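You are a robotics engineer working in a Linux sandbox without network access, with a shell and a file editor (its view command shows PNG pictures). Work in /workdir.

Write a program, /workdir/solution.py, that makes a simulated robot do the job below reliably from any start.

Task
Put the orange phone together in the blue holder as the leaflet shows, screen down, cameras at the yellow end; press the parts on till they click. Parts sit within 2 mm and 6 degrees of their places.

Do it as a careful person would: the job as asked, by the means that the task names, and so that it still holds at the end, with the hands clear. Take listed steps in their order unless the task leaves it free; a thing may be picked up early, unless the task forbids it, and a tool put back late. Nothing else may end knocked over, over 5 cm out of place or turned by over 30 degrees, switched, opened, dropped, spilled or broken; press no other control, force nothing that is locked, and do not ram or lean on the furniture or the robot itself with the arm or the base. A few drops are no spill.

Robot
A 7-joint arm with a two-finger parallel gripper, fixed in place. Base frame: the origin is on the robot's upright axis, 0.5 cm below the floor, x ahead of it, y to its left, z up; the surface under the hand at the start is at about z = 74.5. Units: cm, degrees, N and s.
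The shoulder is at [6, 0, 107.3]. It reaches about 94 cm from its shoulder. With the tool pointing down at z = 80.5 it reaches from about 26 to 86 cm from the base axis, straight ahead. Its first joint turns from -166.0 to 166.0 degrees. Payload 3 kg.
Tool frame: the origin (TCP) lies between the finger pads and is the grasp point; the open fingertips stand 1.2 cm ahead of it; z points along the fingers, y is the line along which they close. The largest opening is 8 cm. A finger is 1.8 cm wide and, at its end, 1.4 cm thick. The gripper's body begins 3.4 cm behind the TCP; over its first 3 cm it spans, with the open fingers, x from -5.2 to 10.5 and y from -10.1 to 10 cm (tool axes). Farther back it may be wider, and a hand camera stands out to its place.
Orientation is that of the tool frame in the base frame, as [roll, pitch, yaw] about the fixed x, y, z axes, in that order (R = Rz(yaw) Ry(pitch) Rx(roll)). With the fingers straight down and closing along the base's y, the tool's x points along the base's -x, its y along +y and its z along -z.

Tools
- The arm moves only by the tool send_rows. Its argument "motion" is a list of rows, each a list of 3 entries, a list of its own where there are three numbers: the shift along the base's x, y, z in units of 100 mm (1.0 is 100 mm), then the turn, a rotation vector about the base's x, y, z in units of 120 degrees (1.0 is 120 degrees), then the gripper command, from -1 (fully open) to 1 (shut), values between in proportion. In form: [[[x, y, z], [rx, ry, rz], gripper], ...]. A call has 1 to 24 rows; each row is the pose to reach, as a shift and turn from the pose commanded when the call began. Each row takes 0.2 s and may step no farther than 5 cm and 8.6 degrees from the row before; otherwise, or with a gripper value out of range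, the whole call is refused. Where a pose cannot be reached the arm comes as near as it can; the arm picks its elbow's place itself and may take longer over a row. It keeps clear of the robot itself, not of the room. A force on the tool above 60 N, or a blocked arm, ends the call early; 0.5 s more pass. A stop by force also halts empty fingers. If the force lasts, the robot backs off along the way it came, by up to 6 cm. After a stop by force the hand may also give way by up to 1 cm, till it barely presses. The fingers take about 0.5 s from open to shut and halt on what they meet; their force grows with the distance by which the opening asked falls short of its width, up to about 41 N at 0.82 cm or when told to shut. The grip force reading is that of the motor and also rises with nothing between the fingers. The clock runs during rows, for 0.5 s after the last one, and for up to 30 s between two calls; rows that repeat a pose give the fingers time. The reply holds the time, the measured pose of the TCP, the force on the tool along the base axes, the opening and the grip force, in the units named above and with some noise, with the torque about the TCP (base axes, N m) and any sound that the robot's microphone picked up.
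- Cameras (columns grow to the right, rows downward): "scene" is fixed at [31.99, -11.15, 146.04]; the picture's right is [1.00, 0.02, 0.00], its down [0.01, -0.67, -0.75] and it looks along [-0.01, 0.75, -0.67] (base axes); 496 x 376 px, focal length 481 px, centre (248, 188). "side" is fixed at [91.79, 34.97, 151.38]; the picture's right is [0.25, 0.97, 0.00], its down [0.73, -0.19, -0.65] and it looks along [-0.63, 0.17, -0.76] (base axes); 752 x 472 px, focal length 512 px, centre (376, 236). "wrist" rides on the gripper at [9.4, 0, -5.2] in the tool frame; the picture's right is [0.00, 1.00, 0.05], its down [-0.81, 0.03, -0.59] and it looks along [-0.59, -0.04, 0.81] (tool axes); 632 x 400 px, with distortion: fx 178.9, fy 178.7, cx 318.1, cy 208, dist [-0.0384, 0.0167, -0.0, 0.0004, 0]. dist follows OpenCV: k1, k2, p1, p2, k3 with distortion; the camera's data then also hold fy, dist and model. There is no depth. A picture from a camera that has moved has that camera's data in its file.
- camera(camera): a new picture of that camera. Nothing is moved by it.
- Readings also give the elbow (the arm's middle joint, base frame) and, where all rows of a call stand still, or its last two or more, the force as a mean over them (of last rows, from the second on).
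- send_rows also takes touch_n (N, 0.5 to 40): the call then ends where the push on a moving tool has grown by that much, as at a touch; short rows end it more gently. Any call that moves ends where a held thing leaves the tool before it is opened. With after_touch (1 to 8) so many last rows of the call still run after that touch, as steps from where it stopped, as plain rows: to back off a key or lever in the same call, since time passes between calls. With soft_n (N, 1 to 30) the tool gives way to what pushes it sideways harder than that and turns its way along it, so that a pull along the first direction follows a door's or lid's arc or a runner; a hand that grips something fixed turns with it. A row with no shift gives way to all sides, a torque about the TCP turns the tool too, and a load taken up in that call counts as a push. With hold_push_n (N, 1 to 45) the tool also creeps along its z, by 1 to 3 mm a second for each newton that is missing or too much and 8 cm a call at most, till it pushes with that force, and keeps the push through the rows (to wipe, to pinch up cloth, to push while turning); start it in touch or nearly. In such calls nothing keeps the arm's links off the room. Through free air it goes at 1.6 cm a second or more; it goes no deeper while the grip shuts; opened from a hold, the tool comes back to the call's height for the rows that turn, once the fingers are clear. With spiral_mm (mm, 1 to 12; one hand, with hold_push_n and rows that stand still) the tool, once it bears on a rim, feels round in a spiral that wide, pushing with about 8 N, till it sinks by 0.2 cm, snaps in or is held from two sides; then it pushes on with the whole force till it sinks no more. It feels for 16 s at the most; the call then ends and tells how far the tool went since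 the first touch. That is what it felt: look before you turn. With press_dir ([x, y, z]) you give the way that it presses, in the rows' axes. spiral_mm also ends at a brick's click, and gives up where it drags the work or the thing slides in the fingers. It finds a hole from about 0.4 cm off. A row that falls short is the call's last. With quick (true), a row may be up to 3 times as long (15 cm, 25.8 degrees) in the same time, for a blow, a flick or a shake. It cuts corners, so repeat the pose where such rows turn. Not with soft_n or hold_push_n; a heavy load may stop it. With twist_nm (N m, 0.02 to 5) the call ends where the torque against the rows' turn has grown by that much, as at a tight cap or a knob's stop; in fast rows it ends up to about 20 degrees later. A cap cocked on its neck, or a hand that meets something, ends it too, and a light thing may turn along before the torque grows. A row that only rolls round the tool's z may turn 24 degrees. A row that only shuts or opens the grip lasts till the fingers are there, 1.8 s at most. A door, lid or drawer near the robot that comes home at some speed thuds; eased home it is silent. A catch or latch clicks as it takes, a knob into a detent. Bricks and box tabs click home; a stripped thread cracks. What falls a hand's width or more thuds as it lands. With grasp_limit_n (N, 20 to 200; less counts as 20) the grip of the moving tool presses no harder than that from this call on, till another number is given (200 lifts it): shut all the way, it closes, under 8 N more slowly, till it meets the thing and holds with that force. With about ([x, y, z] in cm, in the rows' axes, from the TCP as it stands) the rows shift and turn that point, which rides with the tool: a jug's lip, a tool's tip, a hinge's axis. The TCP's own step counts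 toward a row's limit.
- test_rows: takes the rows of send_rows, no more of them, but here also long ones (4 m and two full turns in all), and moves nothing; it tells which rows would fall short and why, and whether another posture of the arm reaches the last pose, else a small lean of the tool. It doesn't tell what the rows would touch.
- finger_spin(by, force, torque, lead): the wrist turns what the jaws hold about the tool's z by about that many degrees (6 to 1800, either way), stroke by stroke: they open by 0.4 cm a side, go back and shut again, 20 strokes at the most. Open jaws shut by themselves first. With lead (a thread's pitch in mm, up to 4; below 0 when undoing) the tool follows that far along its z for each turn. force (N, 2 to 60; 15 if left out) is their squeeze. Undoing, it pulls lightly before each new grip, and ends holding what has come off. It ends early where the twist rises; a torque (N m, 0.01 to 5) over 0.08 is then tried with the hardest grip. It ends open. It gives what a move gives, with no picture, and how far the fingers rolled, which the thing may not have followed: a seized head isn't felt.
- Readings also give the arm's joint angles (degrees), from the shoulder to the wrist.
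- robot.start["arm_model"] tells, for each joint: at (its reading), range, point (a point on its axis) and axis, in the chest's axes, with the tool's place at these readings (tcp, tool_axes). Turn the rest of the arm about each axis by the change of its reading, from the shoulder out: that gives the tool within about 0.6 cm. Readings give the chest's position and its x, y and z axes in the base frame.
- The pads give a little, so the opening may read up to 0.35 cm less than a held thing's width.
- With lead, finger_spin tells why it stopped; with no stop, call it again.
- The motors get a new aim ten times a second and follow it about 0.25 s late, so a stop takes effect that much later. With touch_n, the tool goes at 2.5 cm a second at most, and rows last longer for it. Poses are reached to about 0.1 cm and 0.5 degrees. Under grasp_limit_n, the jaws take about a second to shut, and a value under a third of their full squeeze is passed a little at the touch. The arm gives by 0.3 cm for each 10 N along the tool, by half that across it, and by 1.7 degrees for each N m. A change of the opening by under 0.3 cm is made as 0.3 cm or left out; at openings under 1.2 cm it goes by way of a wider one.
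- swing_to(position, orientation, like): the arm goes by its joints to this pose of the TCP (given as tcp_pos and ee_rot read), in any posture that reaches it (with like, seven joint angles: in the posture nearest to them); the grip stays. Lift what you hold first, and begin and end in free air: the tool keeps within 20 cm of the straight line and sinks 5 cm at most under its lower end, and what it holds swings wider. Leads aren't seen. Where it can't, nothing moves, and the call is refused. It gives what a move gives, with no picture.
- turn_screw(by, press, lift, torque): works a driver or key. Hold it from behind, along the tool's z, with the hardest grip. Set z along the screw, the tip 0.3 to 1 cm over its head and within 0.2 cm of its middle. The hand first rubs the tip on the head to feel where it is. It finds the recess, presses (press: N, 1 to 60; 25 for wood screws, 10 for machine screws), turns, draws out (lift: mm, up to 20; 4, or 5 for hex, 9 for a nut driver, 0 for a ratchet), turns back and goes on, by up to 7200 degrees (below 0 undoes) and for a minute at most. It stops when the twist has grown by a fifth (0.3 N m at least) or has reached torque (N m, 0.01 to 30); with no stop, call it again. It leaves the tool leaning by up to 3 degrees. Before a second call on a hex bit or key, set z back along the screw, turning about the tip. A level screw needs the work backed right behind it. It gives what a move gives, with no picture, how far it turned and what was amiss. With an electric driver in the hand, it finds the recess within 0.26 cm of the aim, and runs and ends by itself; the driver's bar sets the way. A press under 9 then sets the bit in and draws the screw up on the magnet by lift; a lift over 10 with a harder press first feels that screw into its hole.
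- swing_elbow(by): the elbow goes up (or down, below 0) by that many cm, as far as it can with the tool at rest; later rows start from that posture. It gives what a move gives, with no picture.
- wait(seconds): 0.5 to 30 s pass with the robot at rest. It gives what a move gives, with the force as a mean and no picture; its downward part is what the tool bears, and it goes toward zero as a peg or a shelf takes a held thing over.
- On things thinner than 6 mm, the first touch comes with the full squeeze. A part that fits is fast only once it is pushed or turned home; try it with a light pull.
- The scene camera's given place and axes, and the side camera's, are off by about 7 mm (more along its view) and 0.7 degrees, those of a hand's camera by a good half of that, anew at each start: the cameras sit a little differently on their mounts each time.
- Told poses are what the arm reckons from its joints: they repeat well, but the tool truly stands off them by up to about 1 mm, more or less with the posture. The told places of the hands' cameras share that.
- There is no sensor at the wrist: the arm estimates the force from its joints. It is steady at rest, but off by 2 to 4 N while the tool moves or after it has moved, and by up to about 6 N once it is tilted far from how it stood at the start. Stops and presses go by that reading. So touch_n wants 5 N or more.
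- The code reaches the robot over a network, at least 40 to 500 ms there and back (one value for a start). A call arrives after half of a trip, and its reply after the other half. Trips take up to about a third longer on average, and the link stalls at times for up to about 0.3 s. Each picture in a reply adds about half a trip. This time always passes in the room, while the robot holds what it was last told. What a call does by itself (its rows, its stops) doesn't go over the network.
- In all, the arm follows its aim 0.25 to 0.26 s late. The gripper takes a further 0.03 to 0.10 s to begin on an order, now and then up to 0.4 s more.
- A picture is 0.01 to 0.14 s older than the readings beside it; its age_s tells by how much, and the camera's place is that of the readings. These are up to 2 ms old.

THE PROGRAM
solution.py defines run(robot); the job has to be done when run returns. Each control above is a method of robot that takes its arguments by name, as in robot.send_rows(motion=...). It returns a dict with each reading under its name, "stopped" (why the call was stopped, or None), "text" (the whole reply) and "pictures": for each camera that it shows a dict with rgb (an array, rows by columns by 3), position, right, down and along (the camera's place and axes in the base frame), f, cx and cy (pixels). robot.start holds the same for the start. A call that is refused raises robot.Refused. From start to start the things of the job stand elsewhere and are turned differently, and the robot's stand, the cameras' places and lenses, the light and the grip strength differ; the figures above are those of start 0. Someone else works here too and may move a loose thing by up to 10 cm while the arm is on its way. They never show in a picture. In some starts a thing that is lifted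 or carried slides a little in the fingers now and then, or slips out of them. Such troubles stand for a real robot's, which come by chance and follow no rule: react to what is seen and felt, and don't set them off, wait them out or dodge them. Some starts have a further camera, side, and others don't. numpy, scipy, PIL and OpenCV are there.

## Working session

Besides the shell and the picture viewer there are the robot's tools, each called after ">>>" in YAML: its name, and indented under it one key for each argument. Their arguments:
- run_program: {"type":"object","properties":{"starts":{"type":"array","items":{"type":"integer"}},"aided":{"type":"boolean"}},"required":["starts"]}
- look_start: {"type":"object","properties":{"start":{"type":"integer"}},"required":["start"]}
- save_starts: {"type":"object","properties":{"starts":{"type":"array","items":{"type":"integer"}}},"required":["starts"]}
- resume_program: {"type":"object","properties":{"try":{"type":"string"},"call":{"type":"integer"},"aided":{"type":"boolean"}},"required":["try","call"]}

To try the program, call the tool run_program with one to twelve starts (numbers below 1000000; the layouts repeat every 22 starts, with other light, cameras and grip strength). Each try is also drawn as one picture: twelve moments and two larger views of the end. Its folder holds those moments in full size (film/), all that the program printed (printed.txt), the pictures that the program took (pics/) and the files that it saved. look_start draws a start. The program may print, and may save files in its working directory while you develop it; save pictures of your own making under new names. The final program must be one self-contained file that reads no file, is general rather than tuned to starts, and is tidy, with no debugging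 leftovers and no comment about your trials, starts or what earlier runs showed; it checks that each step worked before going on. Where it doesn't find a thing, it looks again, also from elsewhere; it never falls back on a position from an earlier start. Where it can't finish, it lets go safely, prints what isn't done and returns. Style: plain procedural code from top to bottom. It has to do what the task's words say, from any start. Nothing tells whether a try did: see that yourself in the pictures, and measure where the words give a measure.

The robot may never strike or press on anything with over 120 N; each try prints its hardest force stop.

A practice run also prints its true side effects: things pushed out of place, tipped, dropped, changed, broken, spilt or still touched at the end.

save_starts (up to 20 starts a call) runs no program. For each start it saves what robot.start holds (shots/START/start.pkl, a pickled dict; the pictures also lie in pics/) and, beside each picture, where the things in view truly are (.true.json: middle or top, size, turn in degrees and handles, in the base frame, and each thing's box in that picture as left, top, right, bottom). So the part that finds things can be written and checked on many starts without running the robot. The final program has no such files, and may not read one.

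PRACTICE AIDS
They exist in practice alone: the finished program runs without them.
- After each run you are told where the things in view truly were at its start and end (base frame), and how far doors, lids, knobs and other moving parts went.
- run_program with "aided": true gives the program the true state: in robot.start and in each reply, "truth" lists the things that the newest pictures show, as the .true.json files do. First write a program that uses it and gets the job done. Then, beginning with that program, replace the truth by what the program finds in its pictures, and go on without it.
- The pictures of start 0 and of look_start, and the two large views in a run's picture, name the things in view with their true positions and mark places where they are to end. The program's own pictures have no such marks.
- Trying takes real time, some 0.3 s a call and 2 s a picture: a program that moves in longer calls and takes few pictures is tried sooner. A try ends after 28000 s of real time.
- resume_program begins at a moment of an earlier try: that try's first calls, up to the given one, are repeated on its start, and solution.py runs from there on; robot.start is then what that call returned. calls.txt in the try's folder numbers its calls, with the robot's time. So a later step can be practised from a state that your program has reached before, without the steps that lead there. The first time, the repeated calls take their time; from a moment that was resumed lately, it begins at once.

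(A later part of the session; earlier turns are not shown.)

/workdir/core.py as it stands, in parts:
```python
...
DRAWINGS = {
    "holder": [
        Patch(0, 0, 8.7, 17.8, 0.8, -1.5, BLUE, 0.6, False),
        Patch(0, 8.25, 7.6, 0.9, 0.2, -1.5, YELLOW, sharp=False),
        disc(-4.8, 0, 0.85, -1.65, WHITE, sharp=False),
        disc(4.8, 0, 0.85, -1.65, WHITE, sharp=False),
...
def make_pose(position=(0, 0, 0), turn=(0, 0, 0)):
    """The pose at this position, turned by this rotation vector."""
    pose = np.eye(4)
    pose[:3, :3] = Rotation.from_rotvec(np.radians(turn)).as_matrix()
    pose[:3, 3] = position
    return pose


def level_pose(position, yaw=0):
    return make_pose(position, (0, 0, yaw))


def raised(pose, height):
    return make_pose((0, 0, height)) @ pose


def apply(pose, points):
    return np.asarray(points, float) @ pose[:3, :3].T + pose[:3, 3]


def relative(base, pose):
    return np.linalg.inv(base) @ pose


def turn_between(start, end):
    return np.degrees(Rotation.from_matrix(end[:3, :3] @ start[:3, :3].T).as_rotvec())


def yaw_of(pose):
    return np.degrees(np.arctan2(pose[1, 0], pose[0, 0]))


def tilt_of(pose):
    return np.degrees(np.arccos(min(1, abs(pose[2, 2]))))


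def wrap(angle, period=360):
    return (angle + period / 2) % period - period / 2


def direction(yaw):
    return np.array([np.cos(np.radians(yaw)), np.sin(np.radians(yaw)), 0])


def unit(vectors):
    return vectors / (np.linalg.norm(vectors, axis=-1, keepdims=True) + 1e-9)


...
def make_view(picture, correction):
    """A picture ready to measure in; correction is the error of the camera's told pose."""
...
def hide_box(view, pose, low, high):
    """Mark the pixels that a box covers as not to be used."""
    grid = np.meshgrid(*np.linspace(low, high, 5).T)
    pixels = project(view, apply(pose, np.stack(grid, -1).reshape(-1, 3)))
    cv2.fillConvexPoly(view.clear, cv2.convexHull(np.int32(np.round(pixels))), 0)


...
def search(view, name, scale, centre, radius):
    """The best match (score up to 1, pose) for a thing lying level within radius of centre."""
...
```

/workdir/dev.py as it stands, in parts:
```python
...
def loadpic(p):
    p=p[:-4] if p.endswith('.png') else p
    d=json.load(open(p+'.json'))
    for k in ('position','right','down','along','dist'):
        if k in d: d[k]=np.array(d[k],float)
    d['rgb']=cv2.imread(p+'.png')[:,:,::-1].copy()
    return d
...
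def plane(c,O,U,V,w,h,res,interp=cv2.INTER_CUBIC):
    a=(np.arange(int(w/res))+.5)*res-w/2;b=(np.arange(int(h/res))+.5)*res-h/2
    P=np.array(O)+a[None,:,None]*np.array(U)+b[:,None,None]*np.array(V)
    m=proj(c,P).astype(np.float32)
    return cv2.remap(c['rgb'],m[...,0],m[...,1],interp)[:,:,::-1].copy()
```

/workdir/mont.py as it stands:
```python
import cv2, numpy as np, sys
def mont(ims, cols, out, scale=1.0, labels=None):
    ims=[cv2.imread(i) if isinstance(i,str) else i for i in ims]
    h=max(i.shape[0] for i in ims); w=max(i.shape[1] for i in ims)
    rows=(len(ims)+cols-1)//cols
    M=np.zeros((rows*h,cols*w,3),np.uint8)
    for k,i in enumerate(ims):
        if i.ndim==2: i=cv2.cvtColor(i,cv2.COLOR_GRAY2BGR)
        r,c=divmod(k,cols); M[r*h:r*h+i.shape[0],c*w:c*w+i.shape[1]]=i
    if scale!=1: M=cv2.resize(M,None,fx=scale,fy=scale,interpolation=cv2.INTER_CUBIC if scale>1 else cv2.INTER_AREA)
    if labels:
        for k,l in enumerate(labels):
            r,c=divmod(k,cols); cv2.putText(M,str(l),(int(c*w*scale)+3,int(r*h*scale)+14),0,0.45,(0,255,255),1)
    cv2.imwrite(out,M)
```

View /workdir/v/a.png

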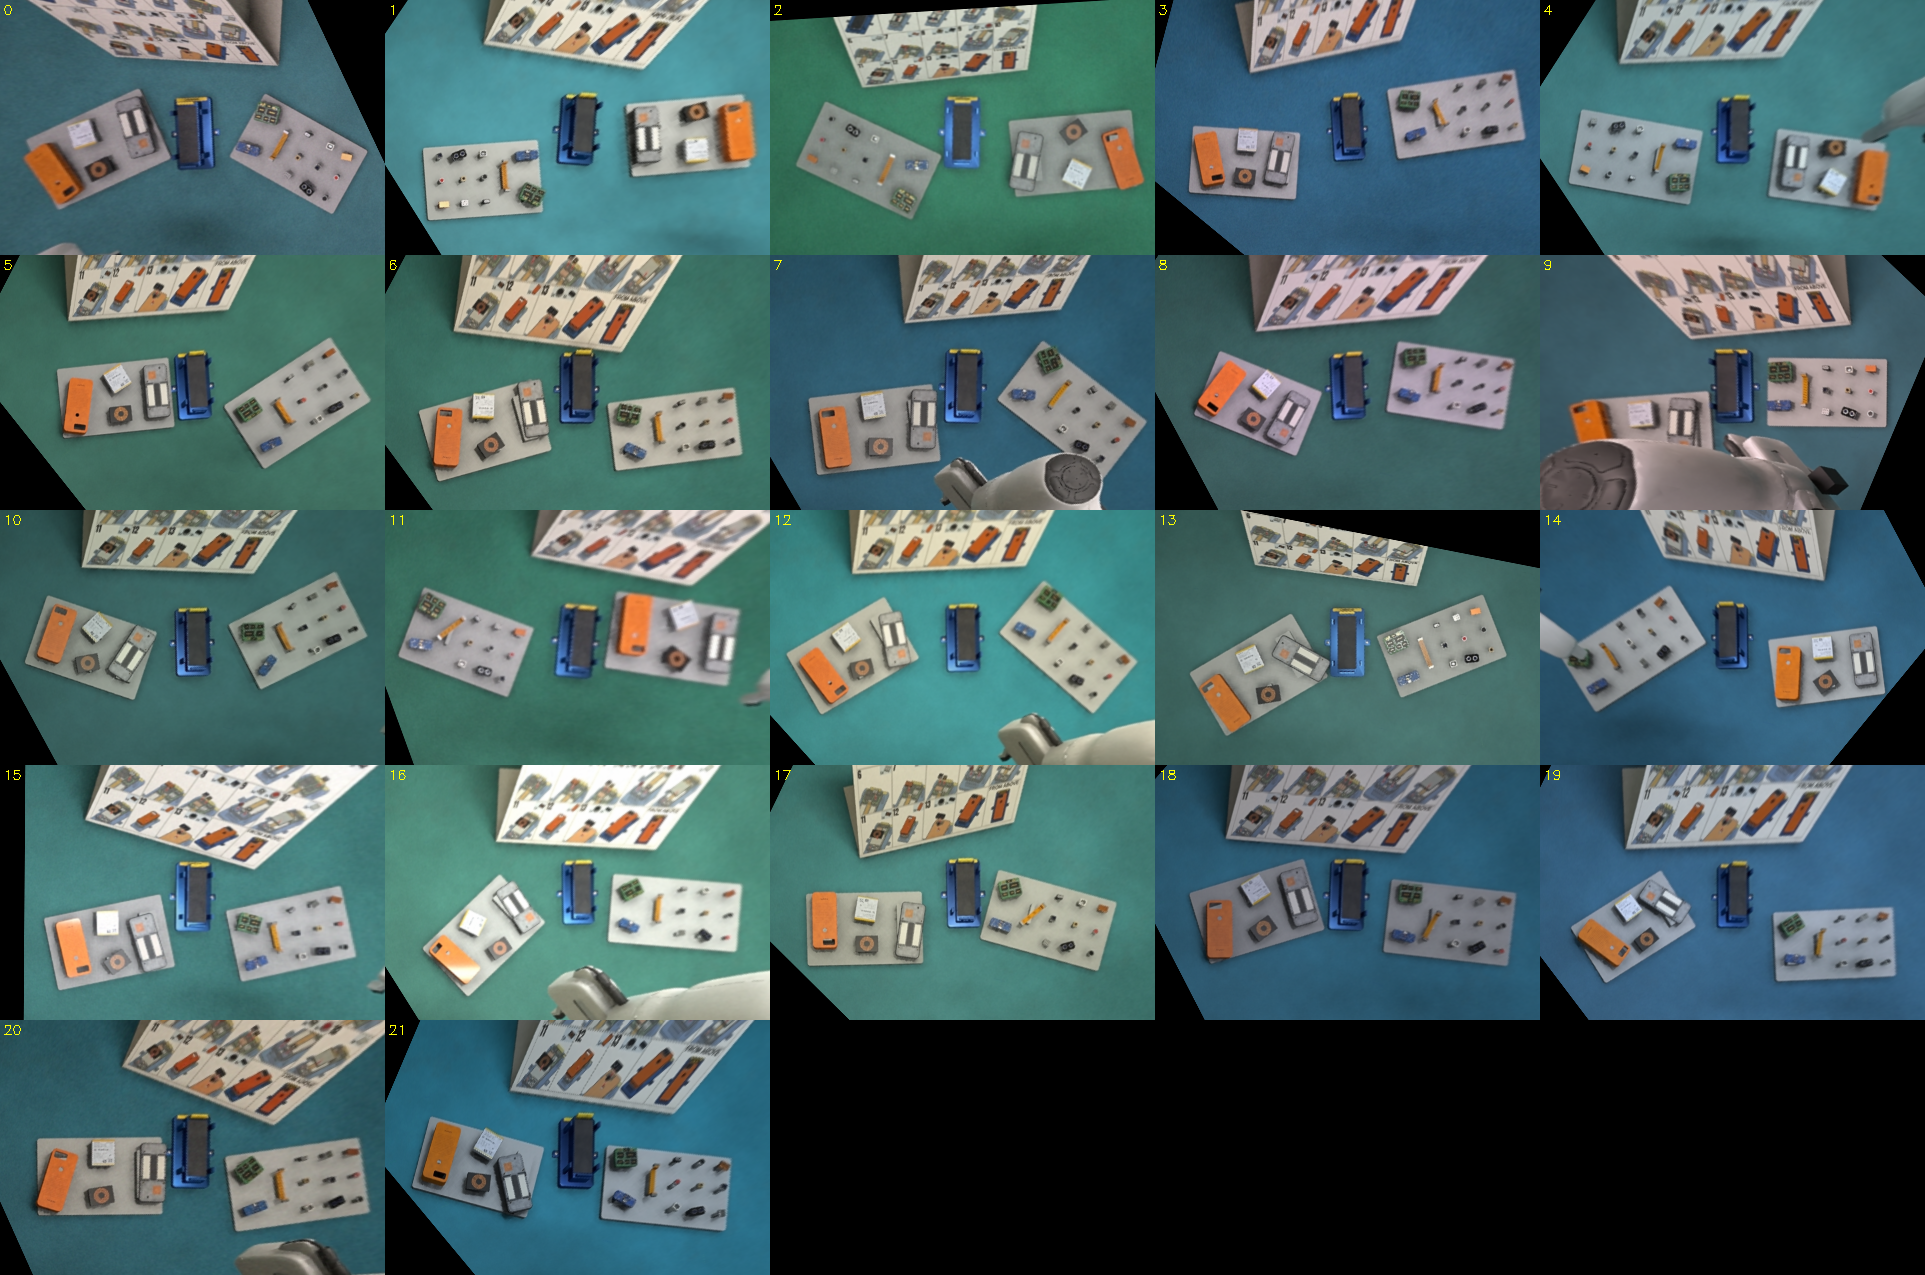

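```bash
cd /workdir; cat > a.py <<'E'
from dev import *
b=loadpic('shots/23/pics/000_side')
W,Hh=410,290
M=cv2.getPerspectiveTransform(np.float32([(120,139),(287,58),(344,178),(211,280)]),np.float32([(0,0),(W,0),(W,Hh),(0,Hh)]))
ref=cv2.warpPerspective(b['rgb'],M,(W,Hh),flags=cv2.INTER_CUBIC)
sf=cv2.SIFT_create();k0,d0=sf.detectAndCompute(ref,None);H=pickle.load(open('H.pkl','rb'));ims=[]
for i in range(24):
    best=None
    for cn in ('scene','side','wrist'):
        c=loadpic(f'shots/{i}/pics/000_{cn}');P=H[i];U=P[:3,0]*(1 if P[0,1]>0 else -1);Y=np.cross([0,0,1],U);V=Y*.47+[0,0,.88]
        im=plane(c,P[:3,3]+Y*16+V*12,U,-V,80,50,.1)[:,:,::-1].copy();k,d=sf.detectAndCompute(im,None)
        if d is None or len(k)<10: continue
        m=[a for a,b in cv2.BFMatcher().knnMatch(d,d0,k=2) if a.distance<.8*b.distance]
        if len(m)<10: continue
        G,ok=cv2.findHomography(np.float32([k[a.queryIdx].pt for a in m]),np.float32([k0[a.trainIdx].pt for a in m]),cv2.RANSAC,3)
        if best is None or ok.sum()>best[0]: best=(ok.sum(),cv2.warpPerspective(im,G,(W,Hh))[35:,:,::-1])
    ims.append(best[1])
mont(ims,4,'v/a.png',labels=range(24))
E
python3 a.py
```

```text
(no output)
```

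View /workdir/v/a.png

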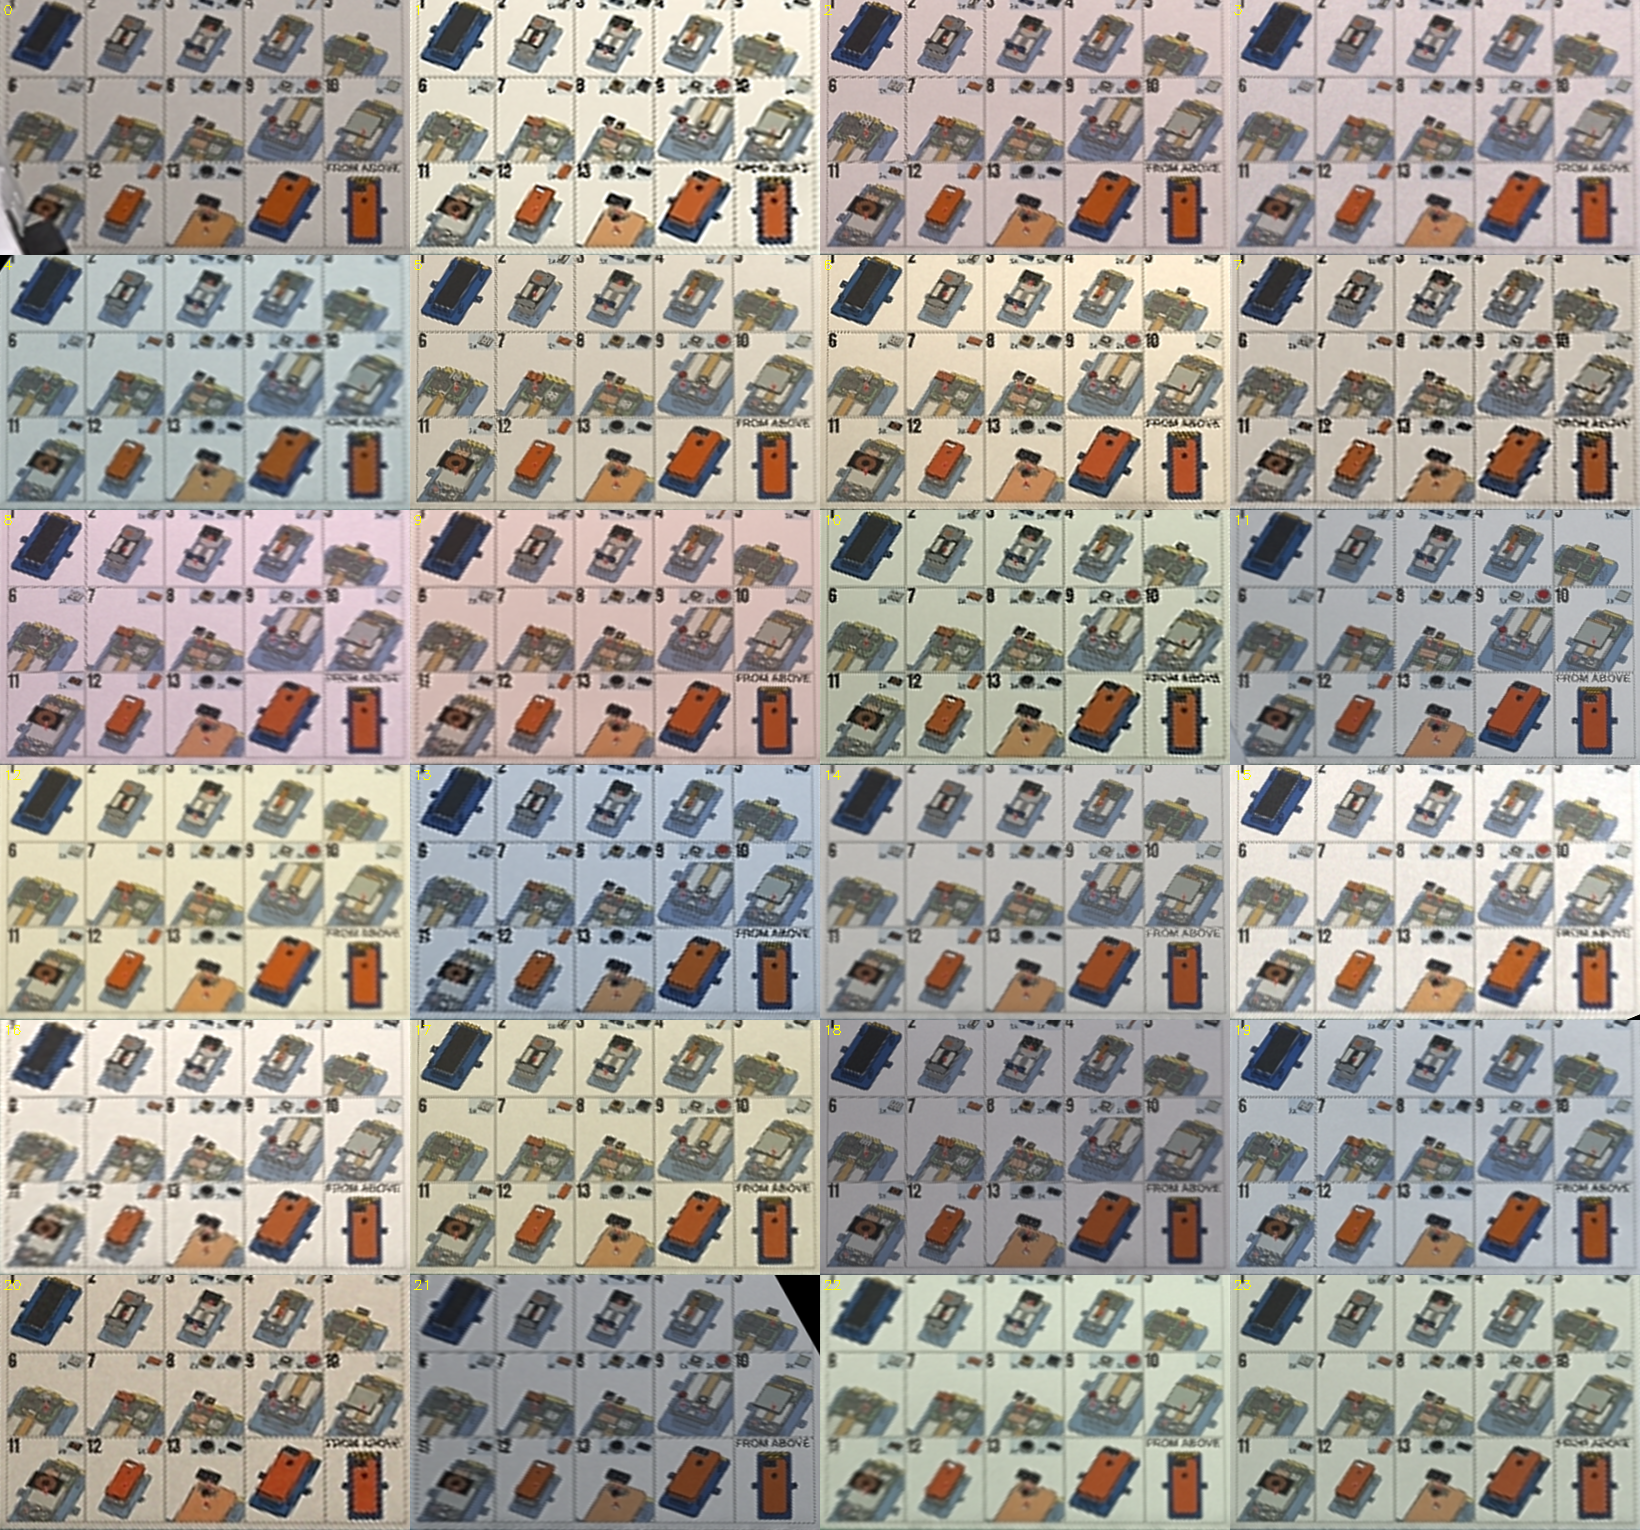

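```bash
cd /workdir; cat > a.py <<'E'
from core import *
import pickle
s=pickle.load(open('shots/23/start.pkl','rb'));m=s['arm_model']
def jac(q):
    T=np.eye(4);A=[];P=[]
    for a,p,d in zip(m['axis'],m['point'],np.array(q)-m['at']):
        A.append(T[:3,:3]@a);P.append(apply(T,p));T=T@make_pose(p,np.array(a)*d)@make_pose(-np.array(p))
    t=apply(T,m['tcp']);return np.r_[np.cross(A,(t-P)/100).T,np.array(A).T],t
J,t=jac([16.3,40.2,4.1,109.2,-4.85,30.85,21.2]);print(t+[0,0,107.3])
for K in ([600,600,600,600,250,150,50],[1,1,1,1,1,1,1],[3000,3000,3000,2500,2500,2000,2000],[4500,4500,3500,3500,2000,2000,2000],[40,30,50,25,35,25,10]):
    C=J@np.diag(1/np.array(K))@J.T;Kx=np.linalg.inv(C);print(K,(Kx[:,2]/100).round(2),(np.diag(Kx)[:3]/100).round(1),(np.diag(C)[:3]*1000).round(2),(C[:,2]/C[2,2]).round(2))
Kx=Kx+np.diag([750,750,750,15,15,15]);print(Kx[:,2]/100)
E
python3 a.py
cat > src/5_motion.py <<'E'


# ---------------------------------------------------------------------------
# Moving the hand
# ---------------------------------------------------------------------------

def tool_pose(reading):
    pose = make_pose(reading["tcp_pos"])
    pose[:3, :3] = Rotation.from_euler("xyz", reading["ee_rot"], degrees=True).as_matrix()
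    return pose


def hand_pose(position, heading, lean=(0, 0, 0)):
    """The fingers point down and the camera looks toward heading; then the hand leans."""
    return make_pose(position, lean) @ level_pose((0, 0, 0), heading) @ np.diag([-1, 1, -1, 1])


def heading_and_lean(pose):
    lean = unit(np.cross((0, 0, -1), pose[:3, 2])) * tilt_of(pose)
    return yaw_of(make_pose(turn=-lean) @ pose) + 180, lean


def bearing(job, position):
    x, y = position[:2] - job.shoulder[:2]
    return np.degrees(np.arctan2(y, x))


def wrist_turn(job, pose):
    """The hand's heading, counted from the way that the arm points."""
    middle = np.mean(WRIST_RANGE)
    return wrap(heading_and_lean(pose)[0] - bearing(job, pose[:3, 3]) - middle) + middle


def outward_lean(job, position, angle):
    return direction(bearing(job, position) - 90) * angle


def leaflet_gap(job, pose):
    """How far the hand stays from the leaflet."""
    if job.leaflet is None:
        return np.inf
    corners = apply(relative(job.leaflet, pose), HAND_CORNERS)
    return np.maximum(corners[:, 2], np.abs(corners[:, 0]) - LEAFLET_HALF_WIDTH).min()


def can_reach(job, pose, gap=1.0):
    flange = apply(pose, (0, 0, -HAND_LENGTH)) - job.shoulder
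    along = flange @ pose[:3, 2]
    stretch = np.hypot(along, np.sqrt(flange @ flange - along ** 2) - WRIST_OFFSET)
    return (ARM_SPAN[0] < stretch < ARM_SPAN[1] and leaflet_gap(job, pose) > gap
            and WRIST_RANGE[0] < wrist_turn(job, pose) < WRIST_RANGE[1])


def path(job, start, end, step):
    """Poses from start to end, a row apart; the wrist turns the way that it has room for."""
    (heading, lean), (last_heading, last_lean) = heading_and_lean(start), heading_and_lean(end)
    shift, tip = end[:3, 3] - start[:3, 3], last_lean - lean
    turn = (wrist_turn(job, end) - wrist_turn(job, start)
            + wrap(bearing(job, end[:3, 3]) - bearing(job, start[:3, 3])))
    count = int(max(np.linalg.norm(shift) / step, (abs(turn) + np.linalg.norm(tip)) / 8)) + 1
    return [hand_pose(start[:3, 3] + share * shift, heading + share * turn, lean + share * tip)
            for share in np.arange(1, count + 1) / count]


def send(job, steps, **options):
    """Run rows, each given as (shift, turn) from the present aim."""
    grip = 1 - 2 * min(job.opening / FULL_OPENING, 1)
    rows = [[list(np.divide(shift, 10)), list(np.divide(turn, 120)), grip] for shift, turn in steps]
    job.reading = job.robot.send_rows(motion=rows, **options)
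    job.pose = tool_pose(job.reading)
    job.clicks += job.reading["text"].count("click")


def move(job, target, step=3.0, rest=0, **options):
    """Go straight to a pose. False if something stopped the hand."""
    while True:
        poses = path(job, job.pose, target, step)
        steps = [(pose[:3, 3] - job.pose[:3, 3], turn_between(job.pose, pose)) for pose in poses]
        send(job, steps[:20] if len(steps) > 20 else steps + steps[-1:] * rest, **options)
        if job.reading["stopped"] or "out of reach" in job.reading["text"]:
            return False
        if len(steps) <= 20:
            return True


def travel(job, target):
    """Go to a pose at a height that clears the parts, and round the leaflet if need be."""
    start, end = (raised(pose, max(0, job.travel_height - pose[2, 3]))
                  for pose in (job.pose, target))
    needed = min(leaflet_gap(job, start), leaflet_gap(job, end), 2.0) - 0.2
    stops = [start, end]
    for detour in (4, 8, 14, 20):
        if all(leaflet_gap(job, pose) > needed
               for a, b in zip(stops, stops[1:]) for pose in path(job, a, b, 2.0)):
            break
        back = make_pose(detour * direction(yaw_of(job.leaflet) - 90))
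        stops = [start, back @ start, back @ end, end]
    for stop in stops + [target]:
        if not np.allclose(stop[:3], job.pose[:3], rtol=0, atol=(0.02, 0.02, 0.02, 0.3)):
            if not move(job, stop, rest=1):
                raise Trouble("the arm was stopped on its way")


def set_opening(job, opening, **options):
    job.opening = opening
    send(job, [(np.zeros(3), np.zeros(3))] * 2, **options)


def feel_down(job, target, force=6):
    """Go down to a pose, or until the hand touches something. True at a touch."""
    return not move(job, target, step=0.12, touch_n=force)


def take_view(job):
    """A picture of the wrist camera, with the fingers marked as in the way."""
    view = make_view(job.robot.camera(camera="wrist")["pictures"]["wrist"], job.correction)
    view.image *= job.white_balance
    half = job.reading["opening"] / 2
    for side in (-1, 1):
        hide_box(view, job.pose, (-1, side * (half - 0.1), -4), (1, side * (half + 1.5), TIP + 0.1))
    hide_box(view, job.pose, (-3, -12, -5), (3, 12, -1.8))
    return view


def viewpoint(job, point, heading, back, height):
    """The hand pose that has the camera behind and above a point, or None if there is none."""
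    place = point - back * direction(heading) + (0, 0, height)
    for angle in range(0, 41, 4):
        pose = hand_pose((0, 0, 0), heading, outward_lean(job, point, angle))
        pose[:3, 3] = place - pose[:3, :3] @ CAMERA
        pose = raised(pose, max(0, point[2] + 1.2 - apply(pose, HAND_CORNERS)[:, 2].min()))
        if can_reach(job, pose):
            return pose
    return None


def look_at(job, point, heading, back, height):
    """Take a view of a point, from as near to the wanted heading as the arm can."""
    for turn in (0, 15, -15, 30, -30, 50, -50, 70, -70, 90, -90, 120, -120, 150, -150, 180):
        pose = viewpoint(job, point, heading + turn, back, height)
        if pose is not None:
            travel(job, pose)
            return take_view(job)
    raise Trouble("there is no place to look from")
E
cat > src/2_parts.py <<'E'

# ---------------------------------------------------------------------------
# How they go together
# ---------------------------------------------------------------------------
Part = namedtuple("Part", "period")
PARTS = {n: Part(p) for n, p in zip(list(DRAWINGS)[1:], (360,360,360,180,180,180,180,90,90,180,1,360,180,360,1,180))}

# ---------------------------------------------------------------------------
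# The robot and the workplace
# ---------------------------------------------------------------------------

TIP = 1.2                   # the fingertips stand this far ahead of the tool's origin
FULL_OPENING = 8.0
CAMERA = np.array([9.4, 0, -5.2])
HAND_CORNERS = np.array([(x, side * y, z) for side in (-1, 1) for x, y, z in (
    (0.9, 5.4, TIP), (-0.9, 5.4, TIP), (2.2, 10.1, -3.4), (-2.2, 10.1, -3.4),
    (-5.2, 3, -3.4), (11.5, 2.5, -3.4), (13.5, 2.5, -6))])
HAND_LENGTH, WRIST_OFFSET = 21.0, 8.8
ARM_SPAN = (30, 70.5)       # from shoulder to wrist, short of fully bent and fully stretched
WRIST_RANGE = (-105, 195)
LEAFLET_HALF_WIDTH = 23
PAD_ABOVE_TABLE = 2.2       # the holder's pad
POSTS_ABOVE_TABLE = 1.5     # the posts on which the parts are laid out


class Trouble(Exception):
    """A step did not work."""
E
cat > ex1.py <<'E'

def run(robot):
    start = robot.start
    job = SimpleNamespace(robot=robot, reading=start, pose=tool_pose(start), opening=FULL_OPENING, clicks=0,
        shoulder=np.add(start["chest position"], start["arm_model"]["point"][0]), leaflet=None,
        correction=np.eye(4), white_balance=np.float32([1,1,1]), travel_height=95, scale=1)
    import pickle
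    out={}
    sc,P=max((search(make_view(p,np.eye(4)),'holder',1,np.array([45,35,76.]),45) for p in start['pictures'].values()),key=lambda a:a[0])
    b=bearing(job,P[:3,3])
    home=hand_pose(job.shoulder+50*direction(b)-[0,0,5],b)
    r=robot.swing_to(position=list(home[:3,3]),orientation=list(Rotation.from_matrix(home[:3,:3]).as_euler('xyz',degrees=True)),like=[b,0,0,130,0,50,0]); print(r['joint angles'],r['stopped'])
    job.reading=r;job.pose=tool_pose(r)
    v=take_view(job);out['over']=[v]
    sc,P=search(v,'holder',1,P[:3,3],30);print(sc,P[:3,3])
    job.travel_height=81
    h=yaw_of(P)+90
    out['leaf']=[look_at(job,apply(P,(x,0,0)),h,8,22) for x in (-7,0,7)]
    sc,P=search(out['leaf'][1],'holder',1,P[:3,3],6);print(sc,P[:3,3]);h=yaw_of(P)+90
    set_opening(job,0)
    travel(job,hand_pose(P[:3,3]+[0,0,4],h)); t=feel_down(job,raised(job.pose,-6)); P[2,3]=job.pose[2,3]-TIP; print('touch',t,P[2,3]); job.opening=8
    out['P']=P
    out['cal']=[look_at(job,apply(P,(0,y,0)),h+d,back,ht) for y,d,back,ht in [(0,0,7,9),(0,0,5,14),(-1,-75,5,13),(-1,75,5,13),(-1,90,10,9)]]
    out['sur']=[];out['surpos']=[]
    T=[t['centre'] for t in start['truth']]
    for x in (-40,-26,-12,12,26,40):
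        for y in (-19,-8,3,14):
            p=apply(P,(x,y,-.7));d=abs(apply(np.linalg.inv(P),T)-[x,y,0])
            if ((d[:,0]<7)&(d[:,1]<5.5)).any():
                try: out['sur'].append(look_at(job,p,h,6,12));out['surpos'].append(p)
                except Trouble as e: print(e)
    for k in ('over','leaf','cal','sur'):
        for v in out[k]: v.image=v.image.astype(np.float16);v.clear=v.clear>0
    pickle.dump(out,open('views.pkl','wb'))
E
python3 - <<'E'
s=open('/workdir/ex1.py').read()
s=s.replace("    out['sur']=[];","    job.leaflet=P@make_pose((0,10,-2.2),(62,0,0))\n    out['sur']=[];")
open('/workdir/ex1.py','w').write(s)
E
cat src/[1-5]*.py > core.py; cat core.py ex1.py > solution.py
```

```text
[64.17933814 21.74684584 76.61967164]
[600, 600, 600, 600, 250, 150, 50] [-40.58 -16.36  38.18   2.61  -2.68   0.07] [122.3  28.   38.2] [0.92 1.33 0.9 ] [ 0.76  0.28  1.    0.83 -2.3   0.01]
[1, 1, 1, 1, 1, 1, 1] [-0.04 -0.02  0.08  0.    0.01  0.  ] [0.2 0.1 0.1] [442.8  778.45 517.45] [ 0.7   0.26  1.    0.67 -1.94  0.01]
[3000, 3000, 3000, 2500, 2500, 2000, 2000] [-148.62  -67.83  216.04    7.05   19.06    2.59] [593.8 191.4 216. ] [0.17 0.26 0.18] [ 0.74  0.27  1.    0.71 -2.03  0.  ]
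[4500, 4500, 3500, 3500, 2000, 2000, 2000] [-245.7  -106.9   299.37   12.34    5.67    2.9 ] [807.3 245.7 299.4] [0.13 0.2  0.13] [ 0.76  0.29  1.    0.76 -2.13  0.01]
[40, 30, 50, 25, 35, 25, 10] [-1.35 -0.61  2.28  0.07  0.32  0.02] [6.1 1.8 2.3] [15.44 17.95 18.12] [ 0.73  0.25  1.    0.68 -2.   -0.01]
[-1.34656162 -0.6142801   9.78087517  0.06645615  0.3152892   0.01577325]
```

>>> run_program:
  starts: [2,6,10,12,15,19,20,21]
  aided: true

```text
start 2: the program ran to its end; ended at 63 s after 45 calls; force stops 0; side effects: none; picture: runs/008_start2/film.png
truly, at the start (base frame, cm): screen frame middle [67.1, 11.6, 76.4], turned -86.0 degrees; orange flex strip middle [56.3, 44.4, 76.4], turned 80.0 degrees; green main board middle [50.0, 38.5, 76.2], turned 74.0 degrees; blue charge board middle [59.3, 37.5, 76.3], turned -74.0 degrees; black earpiece middle [51.7, 51.1, 76.2], turned 80.0 degrees; silver memory module middle [52.7, 56.9, 76.2], turned 80.0 degrees; copper heat spreader middle [54.3, 62.9, 76.1], turned -104.0 degrees; large black camera middle [57.3, 50.1, 76.3], turned 80.0 degrees; small gold camera middle [58.4, 55.9, 76.3], turned 80.0 degrees; round vibration motor middle [59.5, 61.7, 76.2], turned 80.0 degrees; white loudspeaker middle [63.0, 49.0, 76.3], turned 80.0 degrees; yellow-edged battery middle [67.3, -1.3, 76.3], turned -101.0 degrees; charging coil middle [77.2, 2.1, 76.2], turned 141.0 degrees; orange back shell middle [73.9, -11.1, 76.4], turned -57.0 degrees; lens cover middle [63.6, 54.9, 76.2], turned 69.0 degrees; round fingerprint reader middle [65.0, 60.9, 76.2], turned 64.0 degrees
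truly, at the end (base frame, cm): screen frame middle [67.1, 11.6, 76.4], turned -86.0 degrees; orange flex strip middle [56.3, 44.4, 76.4], turned 80.0 degrees; green main board middle [50.0, 38.5, 76.2], turned 74.0 degrees; blue charge board middle [59.3, 37.5, 76.3], turned -74.0 degrees; black earpiece middle [51.7, 51.1, 76.2], turned 80.0 degrees; silver memory module middle [52.7, 56.9, 76.2], turned 80.0 degrees; copper heat spreader middle [54.3, 62.9, 76.1], turned -104.0 degrees; large black camera middle [57.3, 50.1, 76.3], turned 80.0 degrees; small gold camera middle [58.4, 55.9, 76.3], turned 80.0 degrees; round vibration motor middle [59.5, 61.7, 76.2], turned 80.0 degrees; white loudspeaker middle [63.0, 49.0, 76.3], turned 80.0 degrees; yellow-edged battery middle [67.3, -1.3, 76.3], turned -101.0 degrees; charging coil middle [77.2, 2.1, 76.2], turned 141.0 degrees; orange back shell middle [73.9, -11.1, 76.4], turned -57.0 degrees; lens cover middle [63.6, 54.9, 76.2], turned 69.0 degrees; round fingerprint reader middle [65.0, 60.9, 76.2], turned 64.0 degrees
[21.6, -4.9, 1.3, 131.8, 0.2, 53.1, -0.2] None
0.6871715 [68.54 28.84 76.  ]
0.735592 [68.98 29.06 76.  ]
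touch True 76.71
there is no place to look from

start 6: the program ran to its end; ended at 69 s after 44 calls; force stops 0; side effects: none; picture: runs/008_start6/film.png
truly, at the start (base frame, cm): screen frame middle [30.4, 73.6, 76.5], turned -31.0 degrees; orange flex strip middle [51.1, 50.1, 76.5], turned -33.0 degrees; green main board middle [47.7, 57.6, 76.3], turned -51.0 degrees; blue charge board middle [43.0, 49.6, 76.4], turned -65.0 degrees; black earpiece middle [59.1, 51.5, 76.4], turned -22.0 degrees; silver memory module middle [63.7, 48.5, 76.3], turned -33.0 degrees; copper heat spreader middle [69.1, 45.4, 76.3], turned -41.0 degrees; large black camera middle [62.5, 36.4, 76.4], turned 157.0 degrees; small gold camera middle [60.8, 43.9, 76.4], turned -33.0 degrees; round vibration motor middle [65.4, 40.6, 76.3], turned -52.0 degrees; white loudspeaker middle [52.9, 42.5, 76.4], turned -33.0 degrees; yellow-edged battery middle [21.2, 81.8, 76.4], turned 138.0 degrees; charging coil middle [16.6, 73.3, 76.3], turned -6.0 degrees; orange back shell middle [9.5, 81.5, 76.4], turned -44.0 degrees; lens cover middle [57.4, 39.4, 76.3], turned 145.0 degrees; round fingerprint reader middle [55.8, 47.0, 76.3], turned -51.0 degrees
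truly, at the end (base frame, cm): screen frame middle [30.4, 73.6, 76.5], turned -31.0 degrees; orange flex strip middle [51.1, 50.1, 76.5], turned -33.0 degrees; green main board middle [47.7, 57.6, 76.3], turned -51.0 degrees; blue charge board middle [43.0, 49.6, 76.4], turned -65.0 degrees; black earpiece middle [59.1, 51.5, 76.4], turned -22.0 degrees; silver memory module middle [63.7, 48.5, 76.3], turned -33.0 degrees; copper heat spreader middle [69.1, 45.4, 76.3], turned -41.0 degrees; large black camera middle [62.5, 36.4, 76.4], turned 157.0 degrees; small gold camera middle [60.8, 43.9, 76.4], turned -33.0 degrees; round vibration motor middle [65.4, 40.6, 76.3], turned -52.0 degrees; white loudspeaker middle [52.9, 42.5, 76.4], turned -33.0 degrees; yellow-edged battery middle [21.2, 81.8, 76.4], turned 138.0 degrees; charging coil middle [16.6, 73.3, 76.3], turned -6.0 degrees; orange back shell middle [9.5, 81.5, 76.4], turned -44.0 degrees; lens cover middle [57.4, 39.4, 76.3], turned 145.0 degrees; round fingerprint reader middle [55.8, 47.0, 76.3], turned -51.0 degrees
[59.3, -4.9, 3.0, 131.8, 0.2, 53.1, -0.2] None
0.6586088 [43.46 70.86 76.  ]
0.5945592 [42.8 70.2 76. ]
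touch True 76.66

start 10: the program ran to its end; ended at 65 s after 44 calls; force stops 0; side effects: none; picture: runs/008_start10/film.png
truly, at the start (base frame, cm): screen frame middle [41.6, 62.6, 75.5], turned -89.0 degrees; orange flex strip middle [66.4, 33.6, 75.4], turned -29.0 degrees; green main board middle [63.2, 40.7, 75.2], turned -54.0 degrees; blue charge board middle [58.3, 33.1, 75.3], turned 178.0 degrees; black earpiece middle [73.9, 36.3, 75.3], turned -3.0 degrees; silver memory module middle [78.8, 33.4, 75.2], turned -29.0 degrees; copper heat spreader middle [83.8, 31.1, 75.2], turned 140.0 degrees; large black camera middle [71.1, 31.0, 75.3], turned -29.0 degrees; small gold camera middle [76.0, 28.3, 75.3], turned -29.0 degrees; round vibration motor middle [80.6, 25.9, 75.3], turned -31.0 degrees; white loudspeaker middle [68.3, 25.3, 75.3], turned -16.0 degrees; yellow-edged battery middle [42.0, 73.3, 75.4], turned -101.0 degrees; charging coil middle [33.4, 70.2, 75.3], turned -45.0 degrees; orange back shell middle [34.9, 80.6, 75.5], turned -75.0 degrees; lens cover middle [72.8, 23.3, 75.2], turned 147.0 degrees; round fingerprint reader middle [77.9, 20.4, 75.2], turned 136.0 degrees
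truly, at the end (base frame, cm): screen frame middle [41.6, 62.6, 75.5], turned -89.0 degrees; orange flex strip middle [66.4, 33.6, 75.4], turned -29.0 degrees; green main board middle [63.2, 40.7, 75.2], turned -54.0 degrees; blue charge board middle [58.3, 33.1, 75.3], turned 178.0 degrees; silver memory module middle [78.8, 33.4, 75.2], turned -29.0 degrees; copper heat spreader middle [83.8, 31.1, 75.2], turned 140.0 degrees; large black camera middle [71.1, 31.0, 75.3], turned -29.0 degrees; small gold camera middle [76.0, 28.3, 75.3], turned -29.0 degrees; round vibration motor middle [80.6, 25.9, 75.3], turned -31.0 degrees; white loudspeaker middle [68.3, 25.3, 75.3], turned -16.0 degrees; yellow-edged battery middle [42.0, 73.3, 75.4], turned -101.0 degrees; charging coil middle [33.4, 70.2, 75.3], turned -45.0 degrees; orange back shell middle [34.9, 80.6, 75.5], turned -75.0 degrees; lens cover middle [72.8, 23.3, 75.2], turned 147.0 degrees; round fingerprint reader middle [77.9, 20.4, 75.2], turned 136.0 degrees; module rest middle [70.7, 31.2, 74.3], turned -29.0 degrees
[45.8, -4.8, 1.9, 131.8, 0.2, 53.1, -0.1] None
0.6572918 [52.48 50.84 76.  ]
0.65959215 [52.92 51.28 76.  ]
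touch True 75.72
there is no place to look from
there is no place to look from

start 12: the program ran to its end; ended at 62 s after 46 calls; force stops 0; side effects: none; picture: runs/008_start12/film.png
truly, at the start (base frame, cm): screen frame middle [15.9, 76.8, 75.4], turned 157.0 degrees; orange flex strip middle [50.1, 55.4, 75.4], turned -75.0 degrees; green main board middle [53.5, 63.2, 75.2], turned 114.0 degrees; blue charge board middle [43.9, 60.2, 75.3], turned -62.0 degrees; black earpiece middle [57.0, 52.0, 75.3], turned -98.0 degrees; silver memory module middle [58.4, 45.9, 75.2], turned -75.0 degrees; copper heat spreader middle [60.2, 40.1, 75.2], turned -90.0 degrees; large black camera middle [51.5, 50.0, 75.3], turned -75.0 degrees; small gold camera middle [52.8, 44.3, 75.3], turned 104.0 degrees; round vibration motor middle [54.5, 38.9, 75.3], turned -75.0 degrees; white loudspeaker middle [46.2, 48.8, 75.3], turned 95.0 degrees; yellow-edged battery middle [6.3, 84.0, 75.3], turned -177.0 degrees; charging coil middle [5.1, 75.4, 75.2], turned 158.0 degrees; orange back shell middle [-3.7, 79.3, 75.3], turned -178.0 degrees; lens cover middle [47.4, 42.7, 75.2], turned 122.0 degrees; round fingerprint reader middle [49.0, 37.3, 75.2], turned 96.0 degrees
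truly, at the end (base frame, cm): screen frame middle [15.9, 76.8, 75.4], turned 157.0 degrees; orange flex strip middle [50.1, 55.4, 75.4], turned -75.0 degrees; green main board middle [53.5, 63.2, 75.2], turned 114.0 degrees; blue charge board middle [43.9, 60.2, 75.3], turned -62.0 degrees; black earpiece middle [57.0, 52.0, 75.3], turned -98.0 degrees; silver memory module middle [58.4, 45.9, 75.2], turned -75.0 degrees; copper heat spreader middle [60.2, 40.1, 75.2], turned -90.0 degrees; large black camera middle [51.5, 50.0, 75.3], turned -75.0 degrees; small gold camera middle [52.8, 44.3, 75.3], turned 104.0 degrees; round vibration motor middle [54.5, 38.9, 75.3], turned -75.0 degrees; white loudspeaker middle [46.2, 48.8, 75.3], turned 95.0 degrees; yellow-edged battery middle [6.3, 84.0, 75.3], turned -177.0 degrees; charging coil middle [5.1, 75.4, 75.2], turned 158.0 degrees; orange back shell middle [-3.7, 79.3, 75.3], turned -178.0 degrees; lens cover middle [47.4, 42.7, 75.2], turned 122.0 degrees; round fingerprint reader middle [49.0, 37.3, 75.2], turned 96.0 degrees
[73.3, -4.9, -2.7, 131.7, -0.3, 53.1, 0.1] None
0.5942832 [30.7  66.24 76.  ]
0.5352454 [30.26 66.02 76.  ]
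touch True 75.63
there is no place to look from

start 15: the program ran to its end; ended at 79 s after 48 calls; force stops 0; side effects: none; picture: runs/008_start15/film.png
truly, at the start (base frame, cm): screen frame middle [25.8, 69.5, 75.2], turned -29.0 degrees; orange flex strip middle [48.9, 47.9, 75.1], turned -33.0 degrees; green main board middle [46.8, 55.0, 74.9], turned 120.0 degrees; blue charge board middle [41.0, 46.9, 75.0], turned -23.0 degrees; black earpiece middle [56.3, 50.1, 75.0], turned -6.0 degrees; silver memory module middle [61.5, 47.1, 74.9], turned 171.0 degrees; copper heat spreader middle [65.9, 44.0, 74.9], turned 120.0 degrees; large black camera middle [53.3, 45.1, 75.0], turned -33.0 degrees; small gold camera middle [57.8, 42.1, 75.0], turned -33.0 degrees; round vibration motor middle [62.3, 39.2, 74.9], turned -33.0 degrees; white loudspeaker middle [50.1, 40.1, 75.0], turned -33.0 degrees; yellow-edged battery middle [22.2, 80.0, 75.1], turned -44.0 degrees; charging coil middle [17.1, 71.6, 75.0], turned -9.0 degrees; orange back shell middle [11.9, 81.8, 75.2], turned 148.0 degrees; lens cover middle [54.6, 37.5, 74.9], turned 136.0 degrees; round fingerprint reader middle [59.1, 34.3, 74.9], turned -33.0 degrees
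truly, at the end (base frame, cm): screen frame middle [25.8, 69.5, 75.2], turned -29.0 degrees; orange flex strip middle [48.9, 47.9, 75.1], turned -33.0 degrees; green main board middle [46.8, 55.0, 74.9], turned 120.0 degrees; blue charge board middle [41.0, 46.9, 75.0], turned -23.0 degrees; black earpiece middle [56.3, 50.1, 75.0], turned -6.0 degrees; silver memory module middle [61.5, 47.1, 74.9], turned 171.0 degrees; copper heat spreader middle [65.9, 44.0, 74.9], turned 120.0 degrees; large black camera middle [53.3, 45.1, 75.0], turned -33.0 degrees; small gold camera middle [57.8, 42.1, 75.0], turned -33.0 degrees; round vibration motor middle [62.3, 39.2, 74.9], turned -33.0 degrees; white loudspeaker middle [50.1, 40.1, 75.0], turned -33.0 degrees; yellow-edged battery middle [22.2, 80.0, 75.1], turned -44.0 degrees; charging coil middle [17.1, 71.6, 75.0], turned -9.0 degrees; orange back shell middle [11.9, 81.8, 75.2], turned 148.0 degrees; lens cover middle [54.6, 37.5, 74.9], turned 136.0 degrees; round fingerprint reader middle [59.1, 34.3, 74.9], turned -33.0 degrees
[54.9, -5.0, 7.4, 131.9, 0.6, 52.8, -0.5] None
0.6447709 [41.7  67.56 76.  ]
0.6663555 [41.92 68.66 76.  ]
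touch True 75.45

start 19: the program ran to its end; ended at 63 s after 46 calls; force stops 0; side effects: none; picture: runs/008_start19/film.png
truly, at the start (base frame, cm): screen frame middle [55.0, 52.0, 76.0], turned -18.0 degrees; orange flex strip middle [54.8, 12.2, 76.0], turned -83.0 degrees; green main board middle [57.6, 20.0, 75.8], turned -44.0 degrees; blue charge board middle [49.6, 17.2, 75.9], turned 98.0 degrees; black earpiece middle [62.3, 8.8, 75.9], turned -85.0 degrees; silver memory module middle [64.0, 3.4, 75.8], turned 130.0 degrees; copper heat spreader middle [65.5, -1.1, 75.8], turned 90.0 degrees; large black camera middle [60.4, -3.3, 75.9], turned -49.0 degrees; small gold camera middle [58.5, 1.9, 75.9], turned -73.0 degrees; round vibration motor middle [57.0, 6.9, 75.9], turned -96.0 degrees; white loudspeaker middle [51.5, 5.5, 75.9], turned -73.0 degrees; yellow-edged battery middle [51.1, 60.4, 75.9], turned -39.0 degrees; charging coil middle [44.7, 54.0, 75.8], turned -37.0 degrees; orange back shell middle [41.1, 64.0, 75.9], turned 158.0 degrees; lens cover middle [53.0, 0.1, 75.8], turned 115.0 degrees; round fingerprint reader middle [54.8, -5.0, 75.8], turned -72.0 degrees
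truly, at the end (base frame, cm): screen frame middle [55.0, 52.0, 76.0], turned -18.0 degrees; orange flex strip middle [54.8, 12.2, 76.0], turned -83.0 degrees; green main board middle [57.6, 20.0, 75.8], turned -44.0 degrees; blue charge board middle [49.6, 17.2, 75.9], turned 98.0 degrees; black earpiece middle [62.3, 8.8, 75.9], turned -85.0 degrees; silver memory module middle [64.0, 3.4, 75.8], turned 130.0 degrees; copper heat spreader middle [65.5, -1.1, 75.8], turned 90.0 degrees; large black camera middle [60.4, -3.3, 75.9], turned -49.0 degrees; small gold camera middle [58.5, 1.9, 75.9], turned -73.0 degrees; round vibration motor middle [57.0, 6.9, 75.9], turned -96.0 degrees; white loudspeaker middle [51.5, 5.5, 75.9], turned -73.0 degrees; yellow-edged battery middle [51.1, 60.4, 75.9], turned -39.0 degrees; charging coil middle [44.7, 54.0, 75.8], turned -37.0 degrees; orange back shell middle [41.1, 64.0, 75.9], turned 158.0 degrees; lens cover middle [53.0, 0.1, 75.8], turned 115.0 degrees; round fingerprint reader middle [54.8, -5.0, 75.8], turned -72.0 degrees
[29.9, -4.8, 3.0, 131.8, 0.2, 53.2, -0.2] None
0.5690235 [60.4 35.  76. ]
0.5149979 [60.84 35.   76.  ]
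touch True 76.19

start 20: the program ran to its end; ended at 66 s after 50 calls; force stops 0; side effects: none; picture: runs/008_start20/film.png
truly, at the start (base frame, cm): screen frame middle [14.2, 68.2, 76.0], turned 143.0 degrees; orange flex strip middle [38.1, 47.5, 75.8], turned -27.0 degrees; green main board middle [34.0, 55.2, 75.7], turned 5.0 degrees; blue charge board middle [29.8, 46.6, 75.8], turned 165.0 degrees; black earpiece middle [46.2, 49.9, 75.7], turned 158.0 degrees; silver memory module middle [51.8, 47.1, 75.7], turned 172.0 degrees; copper heat spreader middle [57.2, 44.3, 75.6], turned 144.0 degrees; large black camera middle [48.9, 41.7, 75.8], turned -34.0 degrees; small gold camera middle [43.6, 45.1, 75.8], turned 151.0 degrees; round vibration motor middle [54.4, 39.2, 75.7], turned -27.0 degrees; white loudspeaker middle [40.3, 39.2, 75.7], turned 176.0 degrees; yellow-edged battery middle [6.9, 79.2, 75.9], turned -35.0 degrees; charging coil middle [0.5, 70.8, 75.8], turned 154.0 degrees; orange back shell middle [-6.3, 80.1, 76.0], turned -52.0 degrees; lens cover middle [46.7, 36.5, 75.7], turned 173.0 degrees; round fingerprint reader middle [51.7, 33.9, 75.7], turned -32.0 degrees
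truly, at the end (base frame, cm): screen frame middle [14.2, 68.2, 76.0], turned 143.0 degrees; orange flex strip middle [38.1, 47.5, 75.8], turned -27.0 degrees; green main board middle [34.0, 55.2, 75.7], turned 5.0 degrees; blue charge board middle [29.8, 46.6, 75.8], turned 165.0 degrees; black earpiece middle [46.2, 49.9, 75.7], turned 158.0 degrees; silver memory module middle [51.8, 47.1, 75.7], turned 172.0 degrees; copper heat spreader middle [57.2, 44.3, 75.6], turned 144.0 degrees; large black camera middle [48.9, 41.7, 75.8], turned -34.0 degrees; small gold camera middle [43.6, 45.1, 75.8], turned 151.0 degrees; round vibration motor middle [54.4, 39.2, 75.7], turned -27.0 degrees; white loudspeaker middle [40.3, 39.2, 75.7], turned 176.0 degrees; yellow-edged battery middle [6.9, 79.2, 75.9], turned -35.0 degrees; charging coil middle [0.5, 70.8, 75.8], turned 154.0 degrees; orange back shell middle [-6.3, 80.1, 76.0], turned -52.0 degrees; lens cover middle [46.7, 36.5, 75.7], turned 173.0 degrees; round fingerprint reader middle [51.7, 33.9, 75.7], turned -32.0 degrees
[65.9, -4.9, 6.6, 131.9, 0.7, 52.9, -0.6] None
0.65059745 [25.42 66.24 76.  ]
0.7129972 [25.42 66.68 76.  ]
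touch True 76.27

start 21: the program ran to its end; ended at 67 s after 48 calls; force stops 0; side effects: none; picture: runs/008_start21/film.png
truly, at the start (base frame, cm): screen frame middle [40.6, 56.5, 76.4], turned -43.0 degrees; orange flex strip middle [61.0, 28.7, 76.4], turned -60.0 degrees; green main board middle [62.0, 37.6, 76.2], turned 127.0 degrees; blue charge board middle [53.3, 32.0, 76.3], turned -83.0 degrees; black earpiece middle [68.9, 26.9, 76.3], turned 123.0 degrees; silver memory module middle [64.5, 10.2, 76.2], turned 39.0 degrees; copper heat spreader middle [74.7, 16.3, 76.2], turned 97.0 degrees; large black camera middle [70.0, 13.5, 76.3], turned -78.0 degrees; small gold camera middle [66.7, 18.6, 76.3], turned -60.0 degrees; round vibration motor middle [64.2, 23.8, 76.3], turned -69.0 degrees; white loudspeaker middle [58.9, 20.5, 76.3], turned -90.0 degrees; yellow-edged battery middle [44.5, 67.5, 76.3], turned -85.0 degrees; charging coil middle [35.4, 64.0, 76.2], turned -61.0 degrees; orange back shell middle [35.6, 75.5, 76.3], turned 109.0 degrees; lens cover middle [61.1, 15.5, 76.3], turned -44.0 degrees; round fingerprint reader middle [72.0, 21.6, 76.2], turned 137.0 degrees
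truly, at the end (base frame, cm): screen frame middle [40.6, 56.5, 76.4], turned -43.0 degrees; orange flex strip middle [61.0, 28.7, 76.4], turned -60.0 degrees; green main board middle [62.0, 37.6, 76.2], turned 127.0 degrees; blue charge board middle [53.3, 32.0, 76.3], turned -83.0 degrees; black earpiece middle [68.9, 26.9, 76.3], turned 123.0 degrees; silver memory module middle [64.5, 10.2, 76.2], turned 39.0 degrees; copper heat spreader middle [74.7, 16.3, 76.2], turned 97.0 degrees; large black camera middle [70.0, 13.5, 76.3], turned -78.0 degrees; small gold camera middle [66.7, 18.6, 76.3], turned -60.0 degrees; round vibration motor middle [64.2, 23.8, 76.3], turned -69.0 degrees; white loudspeaker middle [58.9, 20.5, 76.3], turned -90.0 degrees; yellow-edged battery middle [44.5, 67.5, 76.3], turned -85.0 degrees; charging coil middle [35.4, 64.0, 76.2], turned -61.0 degrees; orange back shell middle [35.6, 75.5, 76.3], turned 109.0 degrees; lens cover middle [61.1, 15.5, 76.3], turned -44.0 degrees; round fingerprint reader middle [72.0, 21.6, 76.2], turned 137.0 degrees
[43.7, -4.8, -0.3, 131.7, -0.3, 53.2, 0.2] None
0.6726484 [57.54 47.98 76.  ]
0.7146487 [56.88 47.54 76.  ]
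touch True 76.63
there is no place to look from
```

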